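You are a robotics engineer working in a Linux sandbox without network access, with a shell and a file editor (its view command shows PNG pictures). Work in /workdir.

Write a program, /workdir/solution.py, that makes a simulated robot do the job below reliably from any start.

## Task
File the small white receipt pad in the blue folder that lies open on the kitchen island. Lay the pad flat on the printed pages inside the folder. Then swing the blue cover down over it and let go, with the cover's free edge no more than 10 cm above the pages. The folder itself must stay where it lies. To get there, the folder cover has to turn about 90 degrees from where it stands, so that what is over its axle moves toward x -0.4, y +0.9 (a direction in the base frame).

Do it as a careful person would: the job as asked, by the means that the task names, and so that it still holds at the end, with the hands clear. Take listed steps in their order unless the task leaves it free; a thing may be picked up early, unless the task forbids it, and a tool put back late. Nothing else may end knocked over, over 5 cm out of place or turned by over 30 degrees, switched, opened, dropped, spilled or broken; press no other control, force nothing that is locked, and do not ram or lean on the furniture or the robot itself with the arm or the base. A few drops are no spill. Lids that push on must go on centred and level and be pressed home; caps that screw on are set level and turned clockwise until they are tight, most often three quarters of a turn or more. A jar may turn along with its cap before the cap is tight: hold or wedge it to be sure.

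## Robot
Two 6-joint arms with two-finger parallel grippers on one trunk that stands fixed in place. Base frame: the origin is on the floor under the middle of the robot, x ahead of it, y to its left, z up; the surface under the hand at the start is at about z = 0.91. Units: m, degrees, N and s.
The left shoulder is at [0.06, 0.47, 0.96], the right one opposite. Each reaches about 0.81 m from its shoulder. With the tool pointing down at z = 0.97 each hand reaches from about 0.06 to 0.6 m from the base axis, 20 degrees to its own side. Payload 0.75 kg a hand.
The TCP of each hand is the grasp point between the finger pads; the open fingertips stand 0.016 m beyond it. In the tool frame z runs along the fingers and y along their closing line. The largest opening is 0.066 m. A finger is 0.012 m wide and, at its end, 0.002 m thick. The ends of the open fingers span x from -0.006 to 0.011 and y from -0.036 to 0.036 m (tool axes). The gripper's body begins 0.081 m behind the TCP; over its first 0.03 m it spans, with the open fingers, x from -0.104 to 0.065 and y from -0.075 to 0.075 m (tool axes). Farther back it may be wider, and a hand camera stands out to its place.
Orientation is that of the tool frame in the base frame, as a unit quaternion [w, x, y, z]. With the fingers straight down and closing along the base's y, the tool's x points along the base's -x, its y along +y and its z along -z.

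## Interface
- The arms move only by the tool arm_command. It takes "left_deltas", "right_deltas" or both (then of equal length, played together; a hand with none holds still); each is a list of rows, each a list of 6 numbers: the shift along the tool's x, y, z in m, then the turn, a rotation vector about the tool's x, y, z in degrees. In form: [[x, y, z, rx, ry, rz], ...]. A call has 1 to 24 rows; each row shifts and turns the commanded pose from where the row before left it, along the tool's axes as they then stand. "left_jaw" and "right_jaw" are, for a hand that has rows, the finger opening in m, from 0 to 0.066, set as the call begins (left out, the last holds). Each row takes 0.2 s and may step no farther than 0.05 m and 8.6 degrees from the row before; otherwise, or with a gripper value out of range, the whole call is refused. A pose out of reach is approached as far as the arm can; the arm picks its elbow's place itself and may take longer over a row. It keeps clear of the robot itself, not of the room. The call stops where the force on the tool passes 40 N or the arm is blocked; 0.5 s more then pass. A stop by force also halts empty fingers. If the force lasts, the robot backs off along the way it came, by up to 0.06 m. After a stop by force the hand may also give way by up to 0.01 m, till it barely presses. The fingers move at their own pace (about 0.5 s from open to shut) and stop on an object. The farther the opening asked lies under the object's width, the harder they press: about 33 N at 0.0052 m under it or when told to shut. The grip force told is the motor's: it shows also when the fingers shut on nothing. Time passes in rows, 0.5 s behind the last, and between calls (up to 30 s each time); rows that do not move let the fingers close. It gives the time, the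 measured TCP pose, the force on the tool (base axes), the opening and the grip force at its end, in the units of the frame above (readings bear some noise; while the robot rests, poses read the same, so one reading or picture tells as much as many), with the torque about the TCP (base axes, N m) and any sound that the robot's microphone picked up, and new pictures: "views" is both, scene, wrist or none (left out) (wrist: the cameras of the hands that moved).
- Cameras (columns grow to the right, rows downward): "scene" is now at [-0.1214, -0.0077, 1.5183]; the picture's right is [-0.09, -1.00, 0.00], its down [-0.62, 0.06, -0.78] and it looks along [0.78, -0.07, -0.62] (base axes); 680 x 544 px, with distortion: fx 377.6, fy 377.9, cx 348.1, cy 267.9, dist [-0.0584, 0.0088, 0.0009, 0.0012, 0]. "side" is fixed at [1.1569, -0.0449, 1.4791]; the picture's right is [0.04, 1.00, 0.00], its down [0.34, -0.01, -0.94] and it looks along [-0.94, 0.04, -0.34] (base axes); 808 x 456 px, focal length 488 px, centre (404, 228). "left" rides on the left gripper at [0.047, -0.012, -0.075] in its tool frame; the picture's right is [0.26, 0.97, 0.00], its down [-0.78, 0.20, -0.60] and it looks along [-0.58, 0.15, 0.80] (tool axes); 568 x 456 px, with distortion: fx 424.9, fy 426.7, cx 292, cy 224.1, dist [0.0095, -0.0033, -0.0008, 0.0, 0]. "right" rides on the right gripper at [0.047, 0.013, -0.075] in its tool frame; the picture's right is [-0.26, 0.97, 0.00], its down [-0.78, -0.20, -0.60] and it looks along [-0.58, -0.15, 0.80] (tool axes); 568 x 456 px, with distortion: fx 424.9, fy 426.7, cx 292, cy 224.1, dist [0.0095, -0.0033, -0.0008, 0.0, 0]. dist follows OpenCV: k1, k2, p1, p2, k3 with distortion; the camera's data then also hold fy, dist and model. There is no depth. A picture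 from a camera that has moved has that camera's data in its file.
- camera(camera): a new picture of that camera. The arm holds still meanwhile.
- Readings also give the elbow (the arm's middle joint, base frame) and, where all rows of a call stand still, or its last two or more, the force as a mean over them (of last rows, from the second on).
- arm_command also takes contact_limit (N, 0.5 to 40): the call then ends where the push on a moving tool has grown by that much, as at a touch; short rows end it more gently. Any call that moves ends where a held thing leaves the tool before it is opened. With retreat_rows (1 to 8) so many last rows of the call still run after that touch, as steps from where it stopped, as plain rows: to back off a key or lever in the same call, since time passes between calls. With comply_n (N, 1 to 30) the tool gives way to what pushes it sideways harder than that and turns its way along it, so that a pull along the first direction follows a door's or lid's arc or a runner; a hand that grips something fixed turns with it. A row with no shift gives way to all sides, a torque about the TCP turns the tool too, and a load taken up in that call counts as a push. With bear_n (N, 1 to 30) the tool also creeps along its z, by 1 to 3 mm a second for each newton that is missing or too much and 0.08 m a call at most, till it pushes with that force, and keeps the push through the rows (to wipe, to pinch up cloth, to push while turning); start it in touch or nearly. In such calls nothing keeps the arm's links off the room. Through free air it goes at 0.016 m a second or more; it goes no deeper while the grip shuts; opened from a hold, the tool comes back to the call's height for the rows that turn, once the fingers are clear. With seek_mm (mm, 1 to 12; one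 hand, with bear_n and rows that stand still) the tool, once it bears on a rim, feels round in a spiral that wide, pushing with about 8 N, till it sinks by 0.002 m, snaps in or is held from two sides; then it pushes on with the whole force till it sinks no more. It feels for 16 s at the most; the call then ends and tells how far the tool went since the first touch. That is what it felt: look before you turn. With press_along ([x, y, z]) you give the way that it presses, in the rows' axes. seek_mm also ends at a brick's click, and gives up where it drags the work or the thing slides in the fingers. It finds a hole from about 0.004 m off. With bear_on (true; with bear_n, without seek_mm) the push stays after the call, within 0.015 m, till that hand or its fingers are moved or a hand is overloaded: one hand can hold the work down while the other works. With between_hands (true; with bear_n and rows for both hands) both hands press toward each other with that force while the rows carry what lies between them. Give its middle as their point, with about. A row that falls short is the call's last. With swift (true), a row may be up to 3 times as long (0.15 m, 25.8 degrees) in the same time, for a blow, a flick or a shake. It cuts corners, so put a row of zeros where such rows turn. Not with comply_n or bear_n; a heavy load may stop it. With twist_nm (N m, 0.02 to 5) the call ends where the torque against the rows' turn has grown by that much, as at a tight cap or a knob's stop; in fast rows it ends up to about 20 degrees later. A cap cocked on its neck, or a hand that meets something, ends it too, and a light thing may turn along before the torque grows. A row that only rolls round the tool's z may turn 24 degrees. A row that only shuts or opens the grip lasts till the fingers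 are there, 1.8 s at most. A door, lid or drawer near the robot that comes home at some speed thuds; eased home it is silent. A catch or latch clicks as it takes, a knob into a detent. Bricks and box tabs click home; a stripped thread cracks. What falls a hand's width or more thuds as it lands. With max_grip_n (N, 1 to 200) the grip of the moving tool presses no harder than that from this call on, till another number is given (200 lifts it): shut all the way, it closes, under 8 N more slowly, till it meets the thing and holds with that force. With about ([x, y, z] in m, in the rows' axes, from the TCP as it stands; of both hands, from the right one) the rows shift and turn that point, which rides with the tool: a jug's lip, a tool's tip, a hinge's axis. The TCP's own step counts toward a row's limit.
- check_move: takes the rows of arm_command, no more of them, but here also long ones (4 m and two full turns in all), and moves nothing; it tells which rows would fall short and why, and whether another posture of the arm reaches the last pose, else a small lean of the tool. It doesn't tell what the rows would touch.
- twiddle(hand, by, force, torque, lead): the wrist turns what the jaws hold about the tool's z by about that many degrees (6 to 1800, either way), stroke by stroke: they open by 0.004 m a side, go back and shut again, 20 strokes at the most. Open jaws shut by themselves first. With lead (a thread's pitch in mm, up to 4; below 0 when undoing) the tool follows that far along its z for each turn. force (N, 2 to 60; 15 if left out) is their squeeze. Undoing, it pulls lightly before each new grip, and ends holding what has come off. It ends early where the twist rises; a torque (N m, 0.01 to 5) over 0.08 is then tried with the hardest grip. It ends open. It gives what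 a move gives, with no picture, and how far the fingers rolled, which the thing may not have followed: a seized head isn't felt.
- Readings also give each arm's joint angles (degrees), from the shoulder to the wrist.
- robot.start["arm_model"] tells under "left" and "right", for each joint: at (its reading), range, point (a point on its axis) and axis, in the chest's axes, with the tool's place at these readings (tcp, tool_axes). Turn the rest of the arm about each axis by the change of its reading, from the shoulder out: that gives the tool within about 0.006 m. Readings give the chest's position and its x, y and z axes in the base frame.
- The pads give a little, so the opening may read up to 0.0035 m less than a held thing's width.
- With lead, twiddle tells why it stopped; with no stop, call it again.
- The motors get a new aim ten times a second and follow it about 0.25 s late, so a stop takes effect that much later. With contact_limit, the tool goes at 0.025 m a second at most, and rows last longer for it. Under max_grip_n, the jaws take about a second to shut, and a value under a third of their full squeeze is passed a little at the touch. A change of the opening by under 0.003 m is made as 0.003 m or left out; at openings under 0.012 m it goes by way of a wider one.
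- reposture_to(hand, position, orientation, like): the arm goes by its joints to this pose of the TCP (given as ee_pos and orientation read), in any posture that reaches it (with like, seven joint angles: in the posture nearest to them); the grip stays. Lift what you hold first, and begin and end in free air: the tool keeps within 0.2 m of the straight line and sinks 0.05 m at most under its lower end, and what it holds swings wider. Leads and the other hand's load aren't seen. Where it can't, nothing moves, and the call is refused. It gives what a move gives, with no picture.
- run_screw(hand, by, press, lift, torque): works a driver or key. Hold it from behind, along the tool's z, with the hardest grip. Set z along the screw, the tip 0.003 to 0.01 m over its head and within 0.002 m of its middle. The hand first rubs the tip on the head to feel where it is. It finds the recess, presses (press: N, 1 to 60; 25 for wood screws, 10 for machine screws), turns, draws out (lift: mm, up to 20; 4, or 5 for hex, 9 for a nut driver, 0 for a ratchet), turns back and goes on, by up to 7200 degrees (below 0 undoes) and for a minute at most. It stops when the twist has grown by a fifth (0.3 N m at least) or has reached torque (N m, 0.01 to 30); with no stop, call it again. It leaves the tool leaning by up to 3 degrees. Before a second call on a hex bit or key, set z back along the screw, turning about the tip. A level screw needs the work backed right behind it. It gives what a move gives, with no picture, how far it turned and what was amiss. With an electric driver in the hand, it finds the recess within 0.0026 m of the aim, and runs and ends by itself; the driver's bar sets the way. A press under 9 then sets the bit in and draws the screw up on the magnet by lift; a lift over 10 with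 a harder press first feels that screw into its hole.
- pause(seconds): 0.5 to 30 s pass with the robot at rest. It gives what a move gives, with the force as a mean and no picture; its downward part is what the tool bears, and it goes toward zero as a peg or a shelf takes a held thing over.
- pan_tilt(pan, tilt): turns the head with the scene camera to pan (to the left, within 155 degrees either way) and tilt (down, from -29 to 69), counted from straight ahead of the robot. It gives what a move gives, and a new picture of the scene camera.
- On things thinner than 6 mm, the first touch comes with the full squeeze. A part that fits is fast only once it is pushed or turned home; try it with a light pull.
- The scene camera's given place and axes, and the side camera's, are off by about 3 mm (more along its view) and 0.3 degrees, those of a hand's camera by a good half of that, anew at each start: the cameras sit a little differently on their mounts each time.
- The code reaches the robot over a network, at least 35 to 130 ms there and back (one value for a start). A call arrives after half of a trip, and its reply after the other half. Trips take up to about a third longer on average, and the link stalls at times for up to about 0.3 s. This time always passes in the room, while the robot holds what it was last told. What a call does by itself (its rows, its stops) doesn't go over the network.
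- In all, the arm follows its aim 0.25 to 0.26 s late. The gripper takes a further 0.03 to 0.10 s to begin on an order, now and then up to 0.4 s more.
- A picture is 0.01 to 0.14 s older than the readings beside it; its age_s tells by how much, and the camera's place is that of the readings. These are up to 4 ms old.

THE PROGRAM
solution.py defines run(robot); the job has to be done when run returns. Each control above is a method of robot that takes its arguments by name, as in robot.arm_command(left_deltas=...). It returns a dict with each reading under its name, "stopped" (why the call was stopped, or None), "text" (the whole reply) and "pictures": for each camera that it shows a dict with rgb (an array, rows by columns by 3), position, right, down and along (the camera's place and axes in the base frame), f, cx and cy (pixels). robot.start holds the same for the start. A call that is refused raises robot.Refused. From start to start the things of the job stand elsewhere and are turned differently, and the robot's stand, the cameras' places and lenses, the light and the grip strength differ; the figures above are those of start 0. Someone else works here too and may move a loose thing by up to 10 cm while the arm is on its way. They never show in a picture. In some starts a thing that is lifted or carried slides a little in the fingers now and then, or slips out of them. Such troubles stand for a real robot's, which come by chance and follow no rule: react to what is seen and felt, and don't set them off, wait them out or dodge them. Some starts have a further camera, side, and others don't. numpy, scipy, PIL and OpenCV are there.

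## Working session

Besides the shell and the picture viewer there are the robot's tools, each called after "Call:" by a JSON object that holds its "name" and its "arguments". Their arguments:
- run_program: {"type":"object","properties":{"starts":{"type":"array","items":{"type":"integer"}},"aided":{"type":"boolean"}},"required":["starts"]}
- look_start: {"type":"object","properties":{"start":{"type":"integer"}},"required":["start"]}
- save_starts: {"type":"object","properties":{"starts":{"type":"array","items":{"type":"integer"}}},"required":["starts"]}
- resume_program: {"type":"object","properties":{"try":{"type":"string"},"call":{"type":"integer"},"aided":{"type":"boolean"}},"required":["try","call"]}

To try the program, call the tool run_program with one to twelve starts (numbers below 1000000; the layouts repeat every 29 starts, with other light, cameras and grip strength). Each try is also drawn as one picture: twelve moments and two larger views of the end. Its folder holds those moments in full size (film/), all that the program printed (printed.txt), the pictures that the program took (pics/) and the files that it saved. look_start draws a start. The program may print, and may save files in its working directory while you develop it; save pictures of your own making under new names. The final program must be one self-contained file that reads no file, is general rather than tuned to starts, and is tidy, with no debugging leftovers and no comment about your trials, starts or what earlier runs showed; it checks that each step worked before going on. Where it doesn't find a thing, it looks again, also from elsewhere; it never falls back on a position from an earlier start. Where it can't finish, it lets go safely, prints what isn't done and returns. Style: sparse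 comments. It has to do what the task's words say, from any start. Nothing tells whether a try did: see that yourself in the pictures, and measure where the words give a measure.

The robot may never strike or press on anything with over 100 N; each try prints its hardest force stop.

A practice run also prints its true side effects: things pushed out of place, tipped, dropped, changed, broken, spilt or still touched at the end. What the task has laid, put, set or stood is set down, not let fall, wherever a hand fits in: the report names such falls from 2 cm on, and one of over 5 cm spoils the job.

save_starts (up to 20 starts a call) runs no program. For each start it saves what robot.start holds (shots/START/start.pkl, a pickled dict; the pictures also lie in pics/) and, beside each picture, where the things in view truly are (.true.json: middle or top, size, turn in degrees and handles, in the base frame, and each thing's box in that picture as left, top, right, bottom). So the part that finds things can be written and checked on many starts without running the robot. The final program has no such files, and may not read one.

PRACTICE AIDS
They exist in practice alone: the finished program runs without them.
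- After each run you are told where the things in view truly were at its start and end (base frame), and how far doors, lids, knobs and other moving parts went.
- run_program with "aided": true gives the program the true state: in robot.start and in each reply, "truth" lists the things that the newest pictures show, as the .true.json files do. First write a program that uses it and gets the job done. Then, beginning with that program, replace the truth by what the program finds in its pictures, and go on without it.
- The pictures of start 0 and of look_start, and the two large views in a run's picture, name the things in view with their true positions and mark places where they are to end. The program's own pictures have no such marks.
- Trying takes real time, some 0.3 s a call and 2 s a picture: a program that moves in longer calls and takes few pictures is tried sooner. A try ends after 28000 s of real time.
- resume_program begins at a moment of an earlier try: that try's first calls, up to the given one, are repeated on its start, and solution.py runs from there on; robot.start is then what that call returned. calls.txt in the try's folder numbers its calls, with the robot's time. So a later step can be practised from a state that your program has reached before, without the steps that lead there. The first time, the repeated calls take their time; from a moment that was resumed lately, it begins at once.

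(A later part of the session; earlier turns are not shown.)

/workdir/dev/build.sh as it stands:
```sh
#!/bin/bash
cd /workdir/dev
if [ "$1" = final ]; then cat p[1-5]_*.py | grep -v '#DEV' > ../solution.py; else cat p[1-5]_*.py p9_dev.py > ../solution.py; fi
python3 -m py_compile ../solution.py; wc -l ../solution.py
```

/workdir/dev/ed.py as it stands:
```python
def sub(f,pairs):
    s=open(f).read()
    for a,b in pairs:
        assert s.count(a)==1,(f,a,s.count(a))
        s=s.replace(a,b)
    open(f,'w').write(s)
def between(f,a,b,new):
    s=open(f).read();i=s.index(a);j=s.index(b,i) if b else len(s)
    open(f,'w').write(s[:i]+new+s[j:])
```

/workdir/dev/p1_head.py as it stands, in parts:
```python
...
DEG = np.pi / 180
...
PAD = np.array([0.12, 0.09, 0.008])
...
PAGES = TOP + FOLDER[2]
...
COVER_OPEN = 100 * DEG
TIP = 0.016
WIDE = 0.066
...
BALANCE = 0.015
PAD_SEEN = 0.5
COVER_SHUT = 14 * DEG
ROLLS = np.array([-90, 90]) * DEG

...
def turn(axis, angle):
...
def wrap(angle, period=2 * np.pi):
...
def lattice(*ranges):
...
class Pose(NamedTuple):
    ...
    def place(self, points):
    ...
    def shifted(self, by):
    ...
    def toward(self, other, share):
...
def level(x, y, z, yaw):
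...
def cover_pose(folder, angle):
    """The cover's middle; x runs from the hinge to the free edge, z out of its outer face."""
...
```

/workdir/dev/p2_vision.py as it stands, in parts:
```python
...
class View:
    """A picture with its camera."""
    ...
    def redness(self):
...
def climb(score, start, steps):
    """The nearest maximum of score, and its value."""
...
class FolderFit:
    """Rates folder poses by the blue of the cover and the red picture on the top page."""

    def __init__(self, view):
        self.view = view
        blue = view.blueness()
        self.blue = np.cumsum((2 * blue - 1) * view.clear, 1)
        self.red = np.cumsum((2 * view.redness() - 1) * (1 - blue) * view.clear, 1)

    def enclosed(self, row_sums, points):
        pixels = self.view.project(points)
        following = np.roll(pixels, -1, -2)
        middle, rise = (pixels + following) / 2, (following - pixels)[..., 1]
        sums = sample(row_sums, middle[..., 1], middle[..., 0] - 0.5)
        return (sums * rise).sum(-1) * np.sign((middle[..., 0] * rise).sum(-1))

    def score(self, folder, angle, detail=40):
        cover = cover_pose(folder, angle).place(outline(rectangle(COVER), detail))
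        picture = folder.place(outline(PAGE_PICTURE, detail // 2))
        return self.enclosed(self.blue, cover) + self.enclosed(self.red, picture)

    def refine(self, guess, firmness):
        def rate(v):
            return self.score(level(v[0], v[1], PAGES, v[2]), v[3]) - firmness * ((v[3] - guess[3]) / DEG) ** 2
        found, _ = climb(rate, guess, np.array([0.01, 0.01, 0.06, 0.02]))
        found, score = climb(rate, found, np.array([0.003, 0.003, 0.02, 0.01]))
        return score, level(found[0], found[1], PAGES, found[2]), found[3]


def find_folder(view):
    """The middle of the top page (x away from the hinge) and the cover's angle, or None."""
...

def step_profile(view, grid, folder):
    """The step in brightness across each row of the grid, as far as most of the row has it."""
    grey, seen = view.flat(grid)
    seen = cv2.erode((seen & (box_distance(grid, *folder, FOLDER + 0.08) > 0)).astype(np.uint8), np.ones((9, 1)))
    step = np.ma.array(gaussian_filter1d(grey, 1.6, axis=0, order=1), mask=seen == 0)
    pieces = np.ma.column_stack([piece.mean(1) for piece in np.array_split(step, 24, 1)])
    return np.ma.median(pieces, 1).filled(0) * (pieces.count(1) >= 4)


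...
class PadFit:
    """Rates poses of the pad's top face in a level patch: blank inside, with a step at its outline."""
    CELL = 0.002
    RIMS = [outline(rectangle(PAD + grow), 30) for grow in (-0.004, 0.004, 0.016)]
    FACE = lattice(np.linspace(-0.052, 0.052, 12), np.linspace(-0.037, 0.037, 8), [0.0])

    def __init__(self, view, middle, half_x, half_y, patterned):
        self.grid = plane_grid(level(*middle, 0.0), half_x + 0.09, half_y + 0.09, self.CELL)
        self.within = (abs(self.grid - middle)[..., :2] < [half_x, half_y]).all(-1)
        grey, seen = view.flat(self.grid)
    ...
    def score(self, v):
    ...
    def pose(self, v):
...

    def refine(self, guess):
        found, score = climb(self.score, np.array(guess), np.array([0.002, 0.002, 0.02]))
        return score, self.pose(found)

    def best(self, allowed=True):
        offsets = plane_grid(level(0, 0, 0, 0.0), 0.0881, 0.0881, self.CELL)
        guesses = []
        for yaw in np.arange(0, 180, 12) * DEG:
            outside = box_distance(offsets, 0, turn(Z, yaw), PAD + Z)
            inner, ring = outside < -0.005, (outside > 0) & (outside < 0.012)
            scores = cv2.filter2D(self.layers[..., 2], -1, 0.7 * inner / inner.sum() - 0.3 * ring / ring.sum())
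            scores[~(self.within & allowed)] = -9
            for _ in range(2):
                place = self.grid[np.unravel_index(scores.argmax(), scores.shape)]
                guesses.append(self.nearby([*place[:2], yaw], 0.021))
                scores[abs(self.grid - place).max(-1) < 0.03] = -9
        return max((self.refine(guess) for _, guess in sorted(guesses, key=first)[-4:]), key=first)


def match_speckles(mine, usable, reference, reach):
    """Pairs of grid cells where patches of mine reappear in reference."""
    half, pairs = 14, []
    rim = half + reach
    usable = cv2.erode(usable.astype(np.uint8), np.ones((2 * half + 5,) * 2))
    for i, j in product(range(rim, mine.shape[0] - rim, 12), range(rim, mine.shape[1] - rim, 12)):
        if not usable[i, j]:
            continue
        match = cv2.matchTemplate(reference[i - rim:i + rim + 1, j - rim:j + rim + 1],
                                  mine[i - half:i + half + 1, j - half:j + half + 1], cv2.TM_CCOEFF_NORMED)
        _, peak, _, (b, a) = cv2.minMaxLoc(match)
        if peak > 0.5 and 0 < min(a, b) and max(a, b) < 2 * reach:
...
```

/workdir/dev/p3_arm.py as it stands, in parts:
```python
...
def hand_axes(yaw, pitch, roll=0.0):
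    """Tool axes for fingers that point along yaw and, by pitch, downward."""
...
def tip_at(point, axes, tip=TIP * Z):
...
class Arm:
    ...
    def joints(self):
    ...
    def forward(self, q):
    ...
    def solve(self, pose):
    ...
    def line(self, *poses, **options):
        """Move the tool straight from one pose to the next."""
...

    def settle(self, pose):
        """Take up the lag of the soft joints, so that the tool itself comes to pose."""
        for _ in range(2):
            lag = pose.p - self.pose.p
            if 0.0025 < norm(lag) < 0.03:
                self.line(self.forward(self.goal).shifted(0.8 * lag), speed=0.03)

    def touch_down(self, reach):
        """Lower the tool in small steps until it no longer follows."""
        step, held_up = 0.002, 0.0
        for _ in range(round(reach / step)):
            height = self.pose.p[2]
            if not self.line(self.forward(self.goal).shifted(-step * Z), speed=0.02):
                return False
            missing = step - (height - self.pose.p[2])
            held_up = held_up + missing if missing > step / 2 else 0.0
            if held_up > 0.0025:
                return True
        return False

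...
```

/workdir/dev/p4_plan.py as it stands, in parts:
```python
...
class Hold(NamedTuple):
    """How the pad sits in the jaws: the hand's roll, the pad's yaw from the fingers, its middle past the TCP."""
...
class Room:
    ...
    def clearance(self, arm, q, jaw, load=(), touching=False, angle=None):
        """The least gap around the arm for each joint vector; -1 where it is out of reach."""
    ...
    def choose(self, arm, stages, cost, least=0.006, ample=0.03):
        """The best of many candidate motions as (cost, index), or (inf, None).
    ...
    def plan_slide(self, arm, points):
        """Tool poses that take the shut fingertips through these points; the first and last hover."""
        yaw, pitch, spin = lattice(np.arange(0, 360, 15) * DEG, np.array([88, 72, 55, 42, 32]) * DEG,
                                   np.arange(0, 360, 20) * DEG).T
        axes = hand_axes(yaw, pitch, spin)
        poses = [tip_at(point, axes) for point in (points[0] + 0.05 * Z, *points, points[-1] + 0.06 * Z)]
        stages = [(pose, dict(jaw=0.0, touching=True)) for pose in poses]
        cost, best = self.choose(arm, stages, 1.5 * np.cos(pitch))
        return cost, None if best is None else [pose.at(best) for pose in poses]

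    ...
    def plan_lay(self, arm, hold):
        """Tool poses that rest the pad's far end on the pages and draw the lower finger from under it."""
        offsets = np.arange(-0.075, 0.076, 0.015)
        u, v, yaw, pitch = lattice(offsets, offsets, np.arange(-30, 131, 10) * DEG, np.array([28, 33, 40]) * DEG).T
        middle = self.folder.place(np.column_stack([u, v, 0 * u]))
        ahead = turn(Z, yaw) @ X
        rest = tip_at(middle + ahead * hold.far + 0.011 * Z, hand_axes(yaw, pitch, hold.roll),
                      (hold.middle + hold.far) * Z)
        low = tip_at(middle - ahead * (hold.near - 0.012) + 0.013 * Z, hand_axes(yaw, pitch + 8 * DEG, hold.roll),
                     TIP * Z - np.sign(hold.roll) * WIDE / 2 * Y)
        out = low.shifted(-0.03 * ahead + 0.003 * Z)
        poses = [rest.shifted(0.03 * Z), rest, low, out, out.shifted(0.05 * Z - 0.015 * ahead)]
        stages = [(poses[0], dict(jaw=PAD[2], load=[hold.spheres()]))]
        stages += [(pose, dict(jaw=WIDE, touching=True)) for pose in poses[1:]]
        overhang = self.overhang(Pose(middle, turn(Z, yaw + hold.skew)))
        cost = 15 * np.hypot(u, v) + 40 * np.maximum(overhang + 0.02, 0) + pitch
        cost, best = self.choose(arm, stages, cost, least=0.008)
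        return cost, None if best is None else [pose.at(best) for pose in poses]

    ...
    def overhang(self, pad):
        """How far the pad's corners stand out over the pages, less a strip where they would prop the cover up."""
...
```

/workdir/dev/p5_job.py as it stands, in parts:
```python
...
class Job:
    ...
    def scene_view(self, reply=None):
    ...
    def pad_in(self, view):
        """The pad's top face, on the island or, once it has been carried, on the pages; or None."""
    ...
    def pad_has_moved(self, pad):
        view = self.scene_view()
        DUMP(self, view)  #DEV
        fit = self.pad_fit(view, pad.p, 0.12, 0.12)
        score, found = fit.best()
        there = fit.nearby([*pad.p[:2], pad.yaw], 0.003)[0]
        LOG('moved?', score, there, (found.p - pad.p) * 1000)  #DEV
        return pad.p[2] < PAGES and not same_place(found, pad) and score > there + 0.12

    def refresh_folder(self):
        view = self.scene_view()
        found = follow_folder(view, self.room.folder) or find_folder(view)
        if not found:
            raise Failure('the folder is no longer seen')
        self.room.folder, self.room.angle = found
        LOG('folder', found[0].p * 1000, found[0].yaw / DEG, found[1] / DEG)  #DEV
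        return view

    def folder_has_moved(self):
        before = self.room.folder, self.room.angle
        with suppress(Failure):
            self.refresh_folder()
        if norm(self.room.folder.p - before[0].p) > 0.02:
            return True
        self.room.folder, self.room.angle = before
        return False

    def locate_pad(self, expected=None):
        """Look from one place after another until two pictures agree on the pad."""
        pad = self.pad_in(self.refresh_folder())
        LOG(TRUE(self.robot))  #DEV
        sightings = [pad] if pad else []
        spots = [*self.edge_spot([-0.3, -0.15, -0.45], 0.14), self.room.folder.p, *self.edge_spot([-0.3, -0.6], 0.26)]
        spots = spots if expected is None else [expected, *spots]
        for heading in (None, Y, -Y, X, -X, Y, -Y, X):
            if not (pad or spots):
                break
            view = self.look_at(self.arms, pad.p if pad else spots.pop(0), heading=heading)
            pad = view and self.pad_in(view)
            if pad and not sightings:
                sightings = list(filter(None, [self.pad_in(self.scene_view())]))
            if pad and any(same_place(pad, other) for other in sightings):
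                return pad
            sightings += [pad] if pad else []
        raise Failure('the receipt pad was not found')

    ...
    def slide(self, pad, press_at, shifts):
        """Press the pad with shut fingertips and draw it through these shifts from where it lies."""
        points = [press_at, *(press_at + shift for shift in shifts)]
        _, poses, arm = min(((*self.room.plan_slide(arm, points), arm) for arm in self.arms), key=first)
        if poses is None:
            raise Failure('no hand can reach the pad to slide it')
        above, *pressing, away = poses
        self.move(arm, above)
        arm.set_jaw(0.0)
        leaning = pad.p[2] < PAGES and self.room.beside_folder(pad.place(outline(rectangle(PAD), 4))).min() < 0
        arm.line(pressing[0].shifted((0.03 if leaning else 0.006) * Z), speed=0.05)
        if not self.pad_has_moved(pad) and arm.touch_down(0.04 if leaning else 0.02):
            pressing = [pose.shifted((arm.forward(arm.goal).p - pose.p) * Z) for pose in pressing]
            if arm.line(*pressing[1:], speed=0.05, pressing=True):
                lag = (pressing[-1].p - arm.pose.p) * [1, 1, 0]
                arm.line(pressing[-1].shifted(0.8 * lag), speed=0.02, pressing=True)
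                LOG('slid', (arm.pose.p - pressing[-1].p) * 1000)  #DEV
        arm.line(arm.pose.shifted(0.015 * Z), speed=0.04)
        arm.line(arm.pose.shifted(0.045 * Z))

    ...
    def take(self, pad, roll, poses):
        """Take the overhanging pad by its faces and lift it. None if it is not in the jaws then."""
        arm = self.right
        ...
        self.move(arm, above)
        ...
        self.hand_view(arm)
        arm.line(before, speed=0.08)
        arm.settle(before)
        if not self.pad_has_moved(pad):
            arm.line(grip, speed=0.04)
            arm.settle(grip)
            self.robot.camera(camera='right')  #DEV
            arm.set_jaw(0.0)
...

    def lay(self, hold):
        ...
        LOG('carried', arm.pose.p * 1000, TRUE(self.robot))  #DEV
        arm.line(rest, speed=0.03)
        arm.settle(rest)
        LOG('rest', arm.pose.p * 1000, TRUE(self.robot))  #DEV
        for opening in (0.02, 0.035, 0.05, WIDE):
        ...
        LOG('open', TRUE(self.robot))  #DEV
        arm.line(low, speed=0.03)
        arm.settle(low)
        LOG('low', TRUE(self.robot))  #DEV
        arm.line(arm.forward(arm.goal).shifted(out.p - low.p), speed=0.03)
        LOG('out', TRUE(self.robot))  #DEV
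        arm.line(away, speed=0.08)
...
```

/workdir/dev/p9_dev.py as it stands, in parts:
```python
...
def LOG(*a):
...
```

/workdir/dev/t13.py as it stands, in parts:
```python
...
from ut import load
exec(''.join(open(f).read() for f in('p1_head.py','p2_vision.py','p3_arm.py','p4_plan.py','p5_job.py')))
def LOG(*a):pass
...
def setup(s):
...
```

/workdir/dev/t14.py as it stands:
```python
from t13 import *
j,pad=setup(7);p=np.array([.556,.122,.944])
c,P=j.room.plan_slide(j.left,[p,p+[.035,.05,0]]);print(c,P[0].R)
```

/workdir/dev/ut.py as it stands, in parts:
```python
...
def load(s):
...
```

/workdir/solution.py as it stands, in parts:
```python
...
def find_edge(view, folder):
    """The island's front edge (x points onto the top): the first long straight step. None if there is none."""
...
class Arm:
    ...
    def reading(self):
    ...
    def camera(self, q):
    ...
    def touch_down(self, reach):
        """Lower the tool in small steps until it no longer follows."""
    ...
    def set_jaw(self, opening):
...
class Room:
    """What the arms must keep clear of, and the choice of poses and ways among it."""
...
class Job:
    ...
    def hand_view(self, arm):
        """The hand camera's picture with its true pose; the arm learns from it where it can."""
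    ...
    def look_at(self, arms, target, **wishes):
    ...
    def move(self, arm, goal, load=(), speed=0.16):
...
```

View /tmp/m.png

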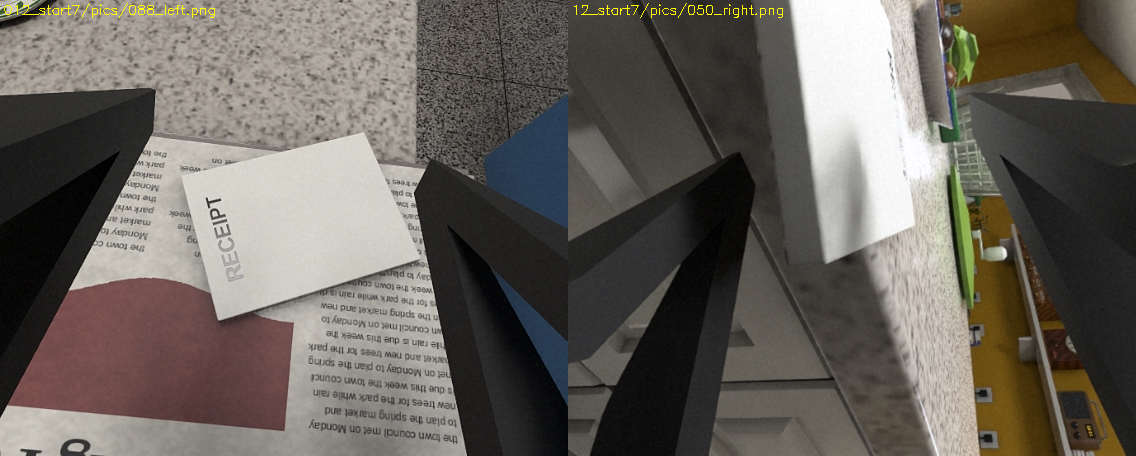

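```bash
cd /workdir/dev; for d in ../runs/01[12]_*; do echo $d $(grep -E '^(rest|low|out)' $d/log.txt | sed 's/z \[0.936,//; s/TRUE//; s/rest \[[^]]*\]//' | tr '\n' ' '); done; python3 - <<'E'
from ed import *
between('p3_arm.py',"    def settle(self","    def touch_down",'''    def approach(self, pose, speed, shares=(0.45, 0.8, 1)):
        """Move straight to pose in stages, each making up for the lag of the soft joints."""
        start = self.pose
        for share in shares:
            lag = self.forward(self.goal).p - self.pose.p
            if not self.line(start.toward(pose, share).shifted(lag), speed=speed):
                return False
        return True

''')
sub('p5_job.py',[
("        arm.line(before, speed=0.08)\n        arm.settle(before)\n        if not self.pad_has_moved(pad):\n            arm.line(grip, speed=0.04)\n            arm.settle(grip)\n",
 "        if arm.approach(before, 0.08) and not self.pad_has_moved(pad) and arm.approach(grip, 0.04):\n"),
("        arm.line(rest, speed=0.03)\n        arm.settle(rest)\n","        arm.approach(rest, 0.03)\n"),
("        arm.line(low, speed=0.03)\n        arm.settle(low)\n","        arm.approach(low, 0.03)\n"),
("        arm.line(arm.forward(arm.goal).shifted(out.p - low.p), speed=0.03)\n","        arm.approach(out, 0.06, (0.5, 1))\n"),
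("        arm.line(pressing[0].shifted((0.03 if leaning else 0.006) * Z), speed=0.05)\n","        arm.approach(pressing[0].shifted((0.03 if leaning else 0.006) * Z), 0.05, (0.6, 1))\n"),
])
between('p4_plan.py',"        u, v, yaw, pitch = lattice(offsets","        stages = [(poses[0], dict(jaw=PAD[2]",'''        u, v, yaw, pitch, steeper = lattice(offsets, offsets, np.arange(-30, 131, 10) * DEG,
                                            np.array([28, 33, 40]) * DEG, np.array([6, 13, 20]) * DEG).T
        middle = self.folder.place(np.column_stack([u, v, 0 * u]))
        ahead = turn(Z, yaw) @ X
        rest = tip_at(middle + ahead * hold.far + 0.009 * Z, hand_axes(yaw, pitch, hold.roll),
                      (hold.middle + hold.far) * Z)
        low, out = (tip_at(middle - ahead * (hold.near + back) + 0.012 * Z, hand_axes(yaw, slope, hold.roll),
                           TIP * Z - np.sign(hold.roll) * WIDE / 2 * Y)
                    for back, slope in ((-0.012, pitch + steeper), (0.018, pitch + steeper + 11 * DEG)))
        poses = [rest.shifted(0.03 * Z), rest, low, out, out.shifted(0.05 * Z - 0.025 * ahead)]
''')
sub('p4_plan.py',[("np.maximum(overhang + 0.02, 0) + pitch\n","np.maximum(overhang + 0.02, 0) + pitch\n        cost += 2.5 * abs(pitch + steeper - 48 * DEG)\n"),
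("        cost, best = self.choose(arm, stages, 1.5 * np.cos(pitch))\n","        # Only with the closing line level do the grippy pads of the fingers touch.\n        cost, best = self.choose(arm, stages, 1.5 * np.cos(pitch) + 20 * abs(axes[:, 2, 1]))\n"),
("""np.array([88, 72, 55, 42, 32]) * DEG,
                                   np.arange(0, 360, 20) * DEG).T""","""np.array([88, 75, 62, 52, 42]) * DEG, [0, np.pi]).T"""),
("lattice(np.arange(0, 360, 15) * DEG, np.array([88, 75","lattice(np.arange(0, 360, 5) * DEG, np.array([88, 75"),
])
sub('p2_vision.py',[("        self.red = np.cumsum((2 * view.redness() - 1)","        # Missing red costs little, since the pad may lie on the picture.\n        self.red = np.cumsum((1.3 * view.redness() - 0.3)")])
E
python3 t14.py; cat > t15.py <<'E'
import os,time
from ut import *
exec(open('p1_head.py').read()+open('p2_vision.py').read())
for s in sorted(map(int,os.listdir('../shots'))):
    d,th=load(s);v=View(d['pictures']['scene']);f,a=find_folder(v);tf=th['blue folder']
    print(s,((f.p-tf['centre'])[:2]*1000).round().astype(int),'%.1f %.1f'%(wrap(f.yaw/DEG-tf['yaw'],360),a/DEG),int(FolderFit(v).score(f,a)),end=' | ')
E
python3 t15.py
```

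```text
../runs/011_start12
../runs/011_start30 [0.49, 0.035, 0.981] yaw 37.0 tilt 40 z [0.941, 1.021] low [0.479, 0.032, 0.948] yaw 33.0 tilt 10 0.96] out [0.477, 0.031, 0.94] yaw 33.0 tilt 0 0.944]
../runs/011_start4 [0.492, 0.111, 0.979] yaw -57.0 tilt 33 z [0.941, 1.016] low [0.488, 0.109, 0.948] yaw -57.0 tilt 7 0.959] out [0.488, 0.109, 0.94] yaw -57.0 tilt 0 0.944]
../runs/011_start7 [0.563, 0.132, 0.975] yaw -61.0 tilt 28 1.014] low [0.557, 0.123, 0.949] yaw -65.0 tilt 9 0.962] out [0.556, 0.122, 0.94] yaw -65.0 tilt 0 0.944]
../runs/012_start12 [0.365, 0.092, 0.978] yaw 131.0 tilt 28 z [0.94, 1.016] low [0.348, 0.089, 0.952] yaw 134.0 tilt 10 0.967] out [0.32, 0.084, 0.952] yaw 135.0 tilt 12 0.969]
../runs/012_start16 [0.365, 0.183, 0.969] yaw 23.0 tilt 31 1.003] low [0.362, 0.18, 0.94] yaw 27.0 tilt 0 0.944] out [0.362, 0.18, 0.94] yaw 27.0 tilt 0 0.944]
../runs/012_start23 [0.329, 0.122, 0.968] yaw -75.0 tilt 28 1.0] low [0.321, 0.121, 0.948] yaw -75.0 tilt 8 0.961] out [0.295, 0.115, 0.95] yaw -77.0 tilt 9 0.963]
../runs/012_start7 [0.566, 0.141, 0.975] yaw -61.0 tilt 29 1.015] low [0.557, 0.122, 0.949] yaw -64.0 tilt 9 0.963] out [0.553, 0.119, 0.94] yaw -65.0 tilt 0 0.944]
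2.480589561263813 [[ 0.     1.    -0.   ]
 [ 0.669 -0.    -0.743]
 [-0.743  0.    -0.669]]
0 [ 7 -1] 0.4 100.5 14887 | 1 [-1 -1] -0.5 99.5 4269 | 2 [3 7] 0.4 99.8 5776 | 3 [-1  2] 1.1 99.7 6605 | 4 [6 2] 0.4 100.2 3065 | 5 [9 3] 0.1 100.3 10464 | 6 [9 3] -0.2 100.4 10624 | 7 [ 5 -9] -3.0 101.0 10664 | 8 [11  5] -0.0 100.2 6802 | 9 [1 6] 0.6 99.8 14991 | 10 [-1 -2] -0.5 99.8 4138 | 11 [-2  5] 1.2 99.8 6726 | 12 [1 4] -0.2 100.1 4877 | 13 [-3  2] 0.9 99.2 10137 | 14 [ 1 -2] -0.6 99.8 8088 | 15 [6 6] 1.1 99.6 7119 | 16 [-2  1] -1.4 97.5 14466 | 17 [8 0] -0.3 100.6 11434 | 18 [2 0] 0.0 100.5 17274 | 19 [10  6] 0.5 99.4 8992 | 20 [8 4] 0.5 99.5 10215 | 21 [14 -1] -0.8 100.6 705 | 22 [ 2 -4] 1.4 99.2 8324 | 23 [0 4] 0.7 100.4 1986 | 24 [6 3] 0.1 100.3 10460 | 25 [ 3 -3] 0.1 100.0 8042 | 26 [3 2] 0.2 100.6 14788 | 27 [ 2 -3] -1.1 99.7 2795 | 28 [10 -4] -0.1 99.9 8048 | 29 [10 -1] 1.2 100.6 10879 | 30 [6 2] -0.5 100.2 3306 | 31 [ 4 -3] 0.1 99.8 6652 | 32 [9 7] 0.9 100.1 10536 | 33 [-3  4] 0.7 100.0 4689 | 34 [ 3 10] 1.2 99.5 7598 | 35 [ 9 -1] 0.8 99.1 5859 | 36 [-2 -6] -2.1 100.6 8750 | 37 [-2 11] 0.9 99.1 5363 | 38 [-1  1] 1.4 98.7 10601 | 39 [ 5 -2] -0.7 99.7 3968 | 40 [6 0] 1.1 100.0 5158 | 41 [ 0 -3] -1.1 99.8 2921 | 42 [ 3 -5] 0.5 99.3 10746 | 43 [10 -7] -0.0 99.8 8701 | 44 [4 0] 1.0 99.8 7496 | 45 [2 1] -0.1 100.7 19035 | 46 [2 3] 0.8 98.9 8950 | 47 [-4  1] -0.3 98.9 18853 | 48 [-1  7] 0.5 99.7 9152 | 49 [-4 -4] 1.6 98.9 13641 | 50 [4 0] -3.0 100.5 698 | 51 [ 1 -1] 1.4 99.4 6694 | 52 [3 7] 0.8 100.8 1482 | 53 [2 1] -1.7 100.8 10127 | 54 [1 2] 0.2 99.9 11442 | 55 [-2 -2] -0.4 100.3 14951 | 56 [ 6 -6] -0.4 99.8 3116 | 57 [ 3 -6] -1.2 99.5 6295 | 58 [10  8] -0.4 99.8 14250 | 65 [12  0] 0.2 100.1 11344 | 
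```

```bash
cd /workdir/dev; python3 - <<'E'
from ed import *
between('p2_vision.py',"    def refine(self, guess, firmness):","def step_profile",'''    def refine(self, guess):
        def rate(v):
            return self.score(v) - 5 * ((v[3] - guess[3]) / DEG) ** 2
        found, _ = climb(rate, guess, np.array([0.01, 0.01, 0.06, 0.02]))
        found, score = climb(rate, found, np.array([0.003, 0.003, 0.02, 0.01]))
        return score, level(found[0], found[1], PAGES, found[2]), found[3]

    def best(self, guesses, count):
        return max(map(self.refine, guesses[np.argsort(-self.score(guesses, 8))[:count]]), key=first)


def find_folder(view):
    """The middle of the top page (x away from the hinge) and the cover's angle, or None."""
    guesses = lattice(np.arange(0.2, 0.76, 0.02), np.arange(-0.4, 0.46, 0.02), np.arange(0, 360, 10) * DEG,
                      [COVER_OPEN])
    score, folder, angle = FolderFit(view).best(guesses, 6)
    return (folder, angle) if score > FOLDER_SEEN else None


def folder_change(view, folder, angle):
    """The folder and the cover's angle if the picture clearly shows them otherwise than given, else None."""
    fit, given = FolderFit(view), np.array([*folder.p[:2], folder.yaw, angle])
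    shifts = np.arange(-0.12, 0.121, 0.02)
    moved = fit.best(given + lattice(shifts, shifts, np.arange(-30, 31, 10) * DEG, [0]), 2)
    swung = fit.best(lattice(*given[:3, None], np.arange(0, 171) * DEG), 1)
    score, folder, angle = max(moved, swung, key=first)
    return (folder, angle) if 0.9 * score > max(fit.score(given), 0) + FOLDER_SEEN else None


''')
sub('p2_vision.py',[("""    def score(self, folder, angle, detail=40):
        cover = cover_pose(folder, angle)""","""    def score(self, v, detail=40):
        folder = level(v[..., 0], v[..., 1], PAGES, v[..., 2])
        cover = cover_pose(folder, v[..., 3])"""),
('"""Rates folder poses by the blue','"""Rates guesses (x, y, yaw, cover angle) by the blue'),
('"""Rates poses of the pad\'s top face in a level patch','"""Rates guesses (x, y, yaw) of the pad\'s top face in a level patch')])
sub('p1_head.py',[("PAD_SEEN = 0.5\n","PAD_SEEN = 0.5\nFOLDER_SEEN = 300\n")])
between('p5_job.py',"    def refresh_folder(self):","    def locate_pad",'''    def update_folder(self, view=None):
        """True if the folder or its cover is no longer where it was."""
        change = folder_change(view or self.scene_view(), self.room.folder, self.room.angle)
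        if change:
            self.room.folder, self.room.angle = change
            LOG('CHANGED folder', change[0].p * 1000, change[0].yaw / DEG, change[1] / DEG)  #DEV
        return bool(change)

''')
s=open('p5_job.py').read()
s=s.replace("        pad = self.pad_in(self.refresh_folder())\n","        view = self.scene_view()\n        self.update_folder(view)\n        pad = self.pad_in(view)\n").replace("folder_has_moved","update_folder").replace("refresh_folder","update_folder")
open('p5_job.py','w').write(s)
E
sed -i 's/int(FolderFit(v).score(f,a))/""/' t15.py; python3 t15.py | tr '|' '\n' | awk '{gsub(/[][]/,"")} ($2^2+$3^2>150)||($4^2>4)||(($5-100)^2>3)' | tr '\n' '|'; ./build.sh
```

```text
 7  5 -9 -3.1 101.0  | 16 -2  1 -1.4 97.5  | 21 16 -3 -3.4 101.1  | 36 -2 -6 -2.1 100.6  | 50  4 -1 -3.0 100.5  | 58 10  8 -0.4 99.8  | |1204 ../solution.py
```

Call:
{"name": "run_program", "arguments": {"starts": [7,21], "aided": true}}

```text
start 7: the program ran to its end; ended at 677 s after 407 calls; force stops 0; side effects: none; picture: runs/013_start7/film.png
truly, at the start (base frame, m): receipt pad middle [0.549, -0.232, 0.914], turned -126.0 degrees; blue folder middle [0.589, 0.176, 0.923], turned 2.0 degrees; folder cover middle [0.405, 0.17, 1.092], turned to 100.0 degrees (shut 0.0, open 170.0)
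truly, at the end (base frame, m): receipt pad middle [0.579, 0.099, 0.94], turned -74.0 degrees; blue folder middle [0.589, 0.176, 0.923], turned 2.0 degrees; folder cover middle [0.405, 0.17, 1.091], turned to 100.2 degrees (shut 0.0, open 170.0)
truly, parts that move: folder cover turns from 0 (shut) to 170 (open) degrees: 100 at the start, 100 to 100.2 on the way, 100.2 at the end; island tool top drawer slides from 0 (shut) to 368 (open) mm: 0 at the start, 0 to 0 on the way, 0 at the end; island pill drawer slides from 0 (shut) to 368 (open) mm: 0 at the start, 0 to 0 on the way, 0 at the end; Sunday lid turns from 0 (shut) to 125 (open) degrees: -0 at the start, -0 to -0 on the way, -0 at the end; Saturday lid turns from 0 (shut) to 125 (open) degrees: -0 at the start, -0 to -0 on the way, -0 at the end; Friday lid turns from 0 (shut) to 125 (open) degrees: -0 at the start, -0 to -0 on the way, -0 at the end; Thursday lid turns from 0 (shut) to 125 (open) degrees: -0 at the start, -0 to -0 on the way, -0 at the end; Wednesday lid turns from 0 (shut) to 125 (open) degrees: -0 at the start, -0 to -0 on the way, -0 at the end
Not done: lay the pad on the pages and shut the cover (the pad did not come to lie on the pages).

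start 21: the program ran to its end; ended at 234 s after 138 calls; force stops 0; side effects: none; picture: runs/013_start21/film.png
truly, at the start (base frame, m): receipt pad middle [0.555, -0.375, 0.914], turned 86.0 degrees; blue folder middle [0.504, -0.128, 0.923], turned -74.0 degrees; folder cover middle [0.453, 0.048, 1.092], turned to 100.0 degrees (shut 0.0, open 170.0)
truly, at the end (base frame, m): receipt pad middle [0.514, -0.123, 0.94], turned 102.0 degrees; blue folder middle [0.504, -0.128, 0.923], turned -74.0 degrees; folder cover middle [0.504, -0.127, 0.959], turned to 7.7 degrees (shut 0.0, open 170.0)
truly, parts that move: folder cover turns from 0 (shut) to 170 (open) degrees: 100 at the start, 7.7 to 100 on the way, 7.7 at the end; island tool top drawer slides from 0 (shut) to 368 (open) mm: 0 at the start, 0 to 0 on the way, 0 at the end; island pill drawer slides from 0 (shut) to 368 (open) mm: 0 at the start, 0 to 0 on the way, 0 at the end; Sunday lid turns from 0 (shut) to 125 (open) degrees: -0 at the start, -0 to -0 on the way, -0 at the end; nutcracker lever turns from 0 (shut) to 80 (open) degrees: -0 at the start, -0 to -0 on the way, -0 at the end; island tool second drawer slides from 0 (shut) to 368 (open) mm: 0 at the start, 0 to 0 on the way, 0 at the end; Saturday lid turns from 0 (shut) to 125 (open) degrees: -0 at the start, -0 to -0 on the way, -0 at the end; Friday lid turns from 0 (shut) to 125 (open) degrees: -0 at the start, -0 to -0 on the way, -0 at the end
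Done: the pad is filed, and the free edge of the cover is 5 cm above the pages.
```

```bash
cd /workdir; grep -v '^  view' runs/013_start7/log.txt | cut -c1-130 | awk '/^lifted/{f=1} f' | sed -n 1,46p; grep -E '^(TRUE|slid)' runs/013_start7/log.txt | cut -c1-38 | tr '\n' ' '; awk '$2>125 && $2<175' runs/013_start7/calls.txt | tr '\n' ';' | sed 's/ s arm_command//g'
```

```text
lifted [ 469.3 -293.   985.7] TRUE [0.527, -0.295, 0.978] yaw -127.0 tilt 7 z [0.965, 0.991]
    . 137.90 r [ 569 -173 1035] err [   7 -249   -9] lag 4 F 18 gap 6.90  
    . 143.10 r [ 558   77 1029] err [-2  2 -6] lag 3 F 11 gap 6.90  
carried [ 558.3   77.8 1029.3] TRUE [0.584, 0.119, 1.0] yaw -66.0 tilt 29 z [0.96, 1.04]
    . 144.70 r [ 559   76 1014] err [ -2   1 -10] lag 6 F 29 gap 6.90  
    . 145.90 r [ 560   77 1012] err [-2  1 -7] lag 4 F 6 gap 6.90  
    . 147.70 r [ 561   76 1003] err [-1  1 -9] lag 28 F 33 gap 6.90  
rest [ 561.8   76.6 1003.4] TRUE [0.587, 0.118, 0.975] yaw -66.0 tilt 28 z [0.936, 1.014]
    . 149.20 r [ 560   75 1001] err [ -2   1 -11] lag 30 F 5 gap 20.00  
    . 150.60 r [ 561   75 1001] err [ -1   0 -11] lag 30 F 16 gap 35.20  
    . 151.90 r [ 561   76 1002] err [ -1   1 -10] lag 29 F 28 gap 50.10  
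    . 153.30 r [ 561   76 1003] err [ 0  1 -9] lag 28 F 22 gap 66.00  
open TRUE [0.585, 0.114, 0.96] yaw -69.0 tilt 16 z [0.936, 0.984]
    . 155.00 r [556  68 992] err [  0   1 -11] lag 34 F 33 gap 66.00  
    . 156.40 r [552  62 988] err [  0   0 -11] lag 34 F 25 gap 66.00  
    . 157.60 r [550  60 984] err [ -1   1 -11] lag 33 F 32 gap 66.00  
low TRUE [0.581, 0.11, 0.948] yaw -71.0 tilt 7 z [0.936, 0.96]
    . 159.40 r [544  50 992] err [ 0  2 -2] lag 6 F 6 gap 66.00  
    . 161.00 r [538  38 978] err [-1  1 -6] lag 33 F 20 gap 66.00  
out TRUE [0.578, 0.105, 0.94] yaw -72.0 tilt 0 z [0.936, 0.944]
    . 163.00 r [ 524   19 1023] err [-2  2 -9] lag 29 F 30 gap 66.00  
    . 167.80 r [ 296 -468 1157] err [ 1  2 -1] lag 5 F 14 gap 66.00  
pad scene 0.29 0.16 [ 811.8 -174.7  918. ] 158.66
TRUE [0.578, 0.105, 0.94] yaw -72.0 tilt 0 z [0.936, 0.944]
    . 173.70 l [ 587  200 1105] err [-1  2  0] lag 4 F 23 gap 66.00  
no sight
pad hand 0.14 0.69 [582.6  98.4 944. ] 19.32
pad scene 0.30 0.15 [ 811.7 -175.2  918. ] 158.83
    . 179.60 l [ 565  163 1099] err [ 1  1 -3] lag 1 F 6 gap 66.00  
sight left [ 2.5 -4.5 -3.4] [ 1.1  0.1 -2.7]
pad hand 0.17 0.70 [578.9 102.8 944. ] 16.81
    . 186.10 l [ 579  141 1050] err [ 1 27 46] lag 3 F 26 gap 66.00  
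    . 189.10 l [ 579  114 1004] err [1 0 0] lag 3 F 27 gap 66.00  
    . 190.60 l [ 579  114 1003] err [ 0 -1 -1] lag 4 F 27 gap 0.00  
    . 192.40 l [576 115 973] err [-2  1 -6] lag 2 F 10 gap 0.00  
    . 193.80 l [578 114 963] err [-2  0 -3] lag 0 F 5 gap 0.00  
moved? 0.15 0.15 [-112.4   -7.7    0. ]
    . 195.60 l [579 114 962] err [-1  0 -2] lag 1 F 7 gap 0.00  
    . 196.70 l [579 114 961] err [-1  0 -1] lag 1 F 8 gap 0.00  
    . 197.90 l [579 112 960] err [-1 -2  0] lag 3 F 22 gap 0.00  
    . 199.10 l [579 112 960] err [-1 -2  2] lag 5 F 18 gap 0.00  
    . 201.30 l [590 165 954] err [-1 -2 -4] lag 2 F 9 gap 0.00  
    . 202.50 l [590 167 953] err [-2 -2 -5] lag 2 F 11 gap 0.00  
slid [-0.9 -0.4 -4.9]
    . 204.20 l [591 169 962] err [ 1  2 -6] lag 9 F 20 gap 0.00  
    . 205.50 l [ 592  169 1001] err [ 1  0 -6] lag 16 F 15 gap 0.00  
TRUE [0.549, -0.232, 0.914] yaw -126.0 TRUE [0.566, -0.289, 0.914] yaw -127.0 slid [ 1.5 -1.9  3.6] TRUE [0.536, -0.292, 0.914] yaw -127.0 slid [ 1.1 -1.4  3.7] TRUE [0.486, -0.295, 0.914] yaw -127.0 TRUE [0.578, 0.105, 0.94] yaw -72.0 ti slid [-0.9 -0.4 -4.9] TRUE [0.578, 0.104, 0.94] yaw -72.0 ti slid [ 0.3  0.3 -8.3] TRUE [0.578, 0.104, 0.94] yaw -72.0 ti slid [-0.8 -0.2 -5.5] TRUE [0.578, 0.104, 0.94] yaw -73.0 ti slid [-0.6 -0.1 -5.6] TRUE [0.578, 0.103, 0.94] yaw -73.0 ti slid [ -0.7   0.4 -11. ] TRUE [0.578, 0.103, 0.94] yaw -73.0 ti slid [-0.4  2.4 -5.6] TRUE [0.578, 0.102, 0.94] yaw -73.0 ti slid [-2.   0.1 -3.7] TRUE [0.578, 0.102, 0.94] yaw -73.0 ti slid [-1.1  0.8 -6. ] TRUE [0.579, 0.101, 0.94] yaw -73.0 ti slid [-1.   1.6 -8.8] TRUE [0.579, 0.101, 0.94] yaw -73.0 ti slid [-1.5  0.3 -5.7] TRUE [0.579, 0.1, 0.94] yaw -74.0 tilt slid [-2.   1.2 -5.9] TRUE [0.579, 0.1, 0.94] yaw -74.0 tilt slid [-0.5  1.4 -7.4] 81 125.2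;82 126.5;83 126.6 s camera;84 128.2;85 128.3 s camera;86 131.3;87 131.4 s camera;88 131.4 s camera;89 137.9;90 143.1;91 143.1 s camera;92 144.7;93 145.9;94 147.7;95 147.8 s camera;96 149.2;97 150.6;98 151.9;99 153.3;100 153.4 s camera;101 155.0;102 156.4;103 157.6;104 157.6 s camera;105 159.4;106 161.0;107 161.1 s camera;108 163.0;109 167.8;110 167.8 s camera;111 169.4 s camera;112 173.7;113 174.8 s pause;114 174.9 s camera;
```

```bash
cd /workdir/dev; cat > t14.py <<'E'
from t13 import *
j,pad=setup(7);room=j.room;arm=j.left
for p in ([.556,.122,.944],[.565,.155,.944],[.58,.105,.944],[.585,.14,.944]):
  p=np.array(p);print(p)
  for pitch in (80,75,70,65,60,55):
    yaw,spin=lattice(np.arange(0,360,5)*DEG,np.arange(0,360,15)*DEG).T;ax=hand_axes(yaw,pitch*DEG+0*yaw,spin)
    g=np.min([room.clearance(arm,arm.solve(tip_at(q,ax)),0.,touching=True) for q in(p+.03*Z,p,p+[.01,.04,0])],0)
    print('  ',pitch,[(int(round(s/DEG)),int(1000*g[spin==s].max())) for s in np.unique(spin)[::2] if g[spin==s].max()>0])
for roll in ROLLS:
  for skew in (-36,0,30,60,90):
    h=Hold(roll,skew*DEG,.04);c,Q=room.plan_lay(j.right,h);a=Q[1].R[:,2];y=np.arctan2(a[1],a[0]);m=Q[1].p+a*(h.middle+h.far)-h.far*np.array([np.cos(y),np.sin(y),0])
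    print(np.sign(roll),skew,'%.1f'%c,m[:2],round(y/DEG),'over %.3f'%room.overhang(level(*m,y+h.skew)),[int(j.right.solve(q)[2]/DEG) for q in Q])
E
python3 t14.py
```

```text
[0.556 0.122 0.944]
   80 []
   75 []
   70 []
   65 []
   60 []
   55 [(0, 6), (30, 6), (60, 6), (90, 6), (120, 6), (150, 6), (180, 6), (210, 6), (240, 6), (270, 6), (300, 6), (330, 6)]
[0.565 0.155 0.944]
   80 []
   75 []
   70 []
   65 [(0, 6), (30, 6), (60, 6), (90, 6), (150, 6), (180, 6), (210, 6), (240, 6), (270, 6), (300, 6), (330, 6)]
   60 [(0, 18), (30, 18), (60, 18), (90, 18), (120, 18), (150, 18), (180, 18), (210, 18), (240, 18), (270, 18), (300, 18), (330, 18)]
   55 [(0, 29), (30, 28), (60, 27), (90, 25), (120, 27), (150, 28), (180, 29), (210, 28), (240, 27), (270, 26), (300, 27), (330, 28)]
[0.58  0.105 0.944]
   80 []
   75 []
   70 []
   65 []
   60 []
   55 []
[0.585 0.14  0.944]
   80 []
   75 []
   70 []
   65 []
   60 [(0, 7), (30, 7), (60, 7), (90, 7), (150, 7), (180, 7), (210, 7), (240, 7), (270, 7), (300, 7), (330, 7)]
   55 [(0, 18), (30, 18), (60, 18), (90, 18), (150, 18), (180, 18), (210, 18), (240, 18), (270, 18), (300, 18), (330, 18)]
-1.0 -36 5.8 [0.532 0.099] 80 over 0.039 [22, 28, 37, 32, 33]
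-1.0 0 5.6 [0.517 0.098] 80 over 0.033 [33, 38, 38, 33, 34]
-1.0 30 5.8 [0.532 0.099] 80 over 0.036 [22, 28, 35, 30, 31]
-1.0 60 6.7 [0.517 0.098] 80 over 0.050 [32, 37, 34, 29, 30]
-1.0 90 6.5 [0.517 0.098] 80 over 0.043 [35, 39, 31, 25, 27]
1.0 -36 4.8 [0.561 0.115] 60 over 0.014 [22, 28, 39, 34, 38]
1.0 0 5.2 [0.546 0.114] 70 over 0.022 [24, 29, 30, 24, 28]
1.0 30 4.8 [0.561 0.115] 60 over 0.012 [22, 28, 37, 31, 36]
1.0 60 5.5 [0.547 0.099] 70 over 0.040 [30, 35, 32, 26, 29]
1.0 90 5.9 [0.532 0.099] 70 over 0.032 [40, 44, 35, 30, 33]
```

```bash
cd /workdir/dev; ./build.sh; cat >> ../solution.py <<'E'

def resumed_job(robot, s, edge):
    st = pickle.load(open('/workdir/shots/%d/start.pkl' % s, 'rb'))
    import types
    job = Job(types.SimpleNamespace(start=st)); job.robot = robot
    r = robot.pause(seconds=0.5)
    for a in job.arms:
        a.robot, a.reply = robot, r; a.aim, a.goal = a.reading(), a.joints; a.jaw = WIDE if a.gap > .06 else 0.
    f = find_folder(job.reference)
    job.room = Room(job.arms, find_edge(job.reference, f[0]), *f)
    return job
def T(robot):
    for t in robot.camera(camera='side').get('truth', []):
        if t['name'] == 'receipt pad': return np.array(t['centre'])
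def run(robot):
    job = resumed_job(robot, 7, .47); arm = job.left; room = job.room
    job.hand_view(arm); job.look_at([arm], np.array([.58, .1, .94]), heading=Y)
    for pitch, spin in ((55, 180), (55, 90), (55, 0), (60, 180), (60, 90)):
        p = T(robot) + [0.003, .033, .004]
        yaw = np.arange(0, 360, 5) * DEG; ax = hand_axes(yaw, pitch * DEG + 0 * yaw, spin * DEG + 0 * yaw)
        g = np.min([room.clearance(arm, arm.solve(tip_at(q, ax)), 0., touching=True) for q in (p + .03 * Z, p, p + [0, .015, 0])], 0)
        if g.max() < .006: print(pitch, spin, 'no'); continue
        P = tip_at(p, ax[g.argmax()])
        job.move(arm, P.shifted(.03 * Z)); arm.set_jaw(0.)
        arm.approach(P.shifted(.008 * Z), .05, (.6, 1)); ok = arm.touch_down(.02)
        arm.line(arm.forward(arm.goal).shifted(-.003 * Z), speed=.02); a = arm.pose.p; t0 = T(robot)
        arm.line(arm.forward(arm.goal).shifted(.012 * Y), speed=.03, pressing=True)
        print(pitch, spin, 'x_tool z %.1f' % P.R[2, 0], ok, 'hand', (arm.pose.p - a) * 1000, 'z', (a - P.p)[2] * 1000, 'pad', (T(robot) - t0) * 1000)
        arm.line(arm.pose.shifted(.035 * Z))
E
```

```text
1204 ../solution.py
```

Call:
{"name": "resume_program", "arguments": {"try": "013_start7", "call": 109, "aided": true}}

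```text
start 7: the program ran to its end; ended at 289 s after 85 calls; force stops 0; side effects: none; picture: runs/014_start7/film.png
truly, at the start (base frame, m): receipt pad middle [0.549, -0.232, 0.914], turned -126.0 degrees; blue folder middle [0.589, 0.176, 0.923], turned 2.0 degrees; folder cover middle [0.405, 0.17, 1.092], turned to 100.0 degrees (shut 0.0, open 170.0)
truly, at the end (base frame, m): receipt pad middle [0.568, 0.126, 0.94], turned -73.0 degrees; blue folder middle [0.589, 0.176, 0.923], turned 2.0 degrees; folder cover middle [0.405, 0.17, 1.091], turned to 100.1 degrees (shut 0.0, open 170.0); Saturday lid middle [0.811, 0.178, 0.934], turned to -0.0 degrees (shut 0.0, open 125.0); Sunday lid middle [0.811, 0.152, 0.934], turned to -0.0 degrees (shut 0.0, open 125.0); Friday lid middle [0.811, 0.204, 0.934], turned to -0.0 degrees (shut 0.0, open 125.0); Thursday lid middle [0.811, 0.23, 0.934], turned to -0.0 degrees (shut 0.0, open 125.0); weekly pill box middle [0.812, 0.23, 0.921], turned -90.0 degrees; Wednesday lid middle [0.811, 0.256, 0.934], turned to -0.0 degrees (shut 0.0, open 125.0); dose cup middle [0.81, 0.08, 0.93], turned -90.0 degrees; Tuesday lid middle [0.811, 0.282, 0.934], turned to -0.0 degrees (shut 0.0, open 125.0); Monday lid middle [0.811, 0.308, 0.934], turned to -0.0 degrees (shut 0.0, open 125.0); island preserves drawer middle [0.668, 0.342, 0.771], slid to 0.0 (shut 0.0, open 0.368); tablet middle [0.805, -0.044, 0.917], turned -90.0 degrees; tablet middle [0.795, -0.073, 0.917], turned -90.0 degrees; tablet middle [0.835, -0.044, 0.917], turned -90.0 degrees
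truly, parts that move: folder cover turns from 0 (shut) to 170 (open) degrees: 100 at the start, 100 to 100.1 on the way, 100.1 at the end; island tool top drawer slides from 0 (shut) to 368 (open) mm: 0 at the start, 0 to 0 on the way, 0 at the end; island pill drawer slides from 0 (shut) to 368 (open) mm: 0 at the start, 0 to 0 on the way, 0 at the end; Sunday lid turns from 0 (shut) to 125 (open) degrees: -0 at the start, -0 to -0 on the way, -0 at the end; Saturday lid turns from 0 (shut) to 125 (open) degrees: -0 at the start, -0 to -0 on the way, -0 at the end; Friday lid turns from 0 (shut) to 125 (open) degrees: -0 at the start, -0 to -0 on the way, -0 at the end; Thursday lid turns from 0 (shut) to 125 (open) degrees: -0 at the start, -0 to -0 on the way, -0 at the end; Wednesday lid turns from 0 (shut) to 125 (open) degrees: -0 at the start, -0 to -0 on the way, -0 at the end
55 180 x_tool z 0.6 True hand [-2.8  3.6 -0.2] z 0.4243113500220774 pad [-2.  3.  0.]
55 90 x_tool z -0.0 True hand [-2.4  3.8  0.1] z -0.9074763799490349 pad [-2.  3.  0.]
55 0 x_tool z -0.6 True hand [-3.7  4.3 -0.1] z 4.198100583153841 pad [-3.  4.  0.]
60 180 x_tool z 0.5 True hand [-2.1  3.4 -0.1] z 0.11149288619760611 pad [-3.  2.  0.]
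60 90 x_tool z -0.0 True hand [-2.4  5.8  0.1] z -0.6128176062386581 pad [-3.  6.  0.]
```

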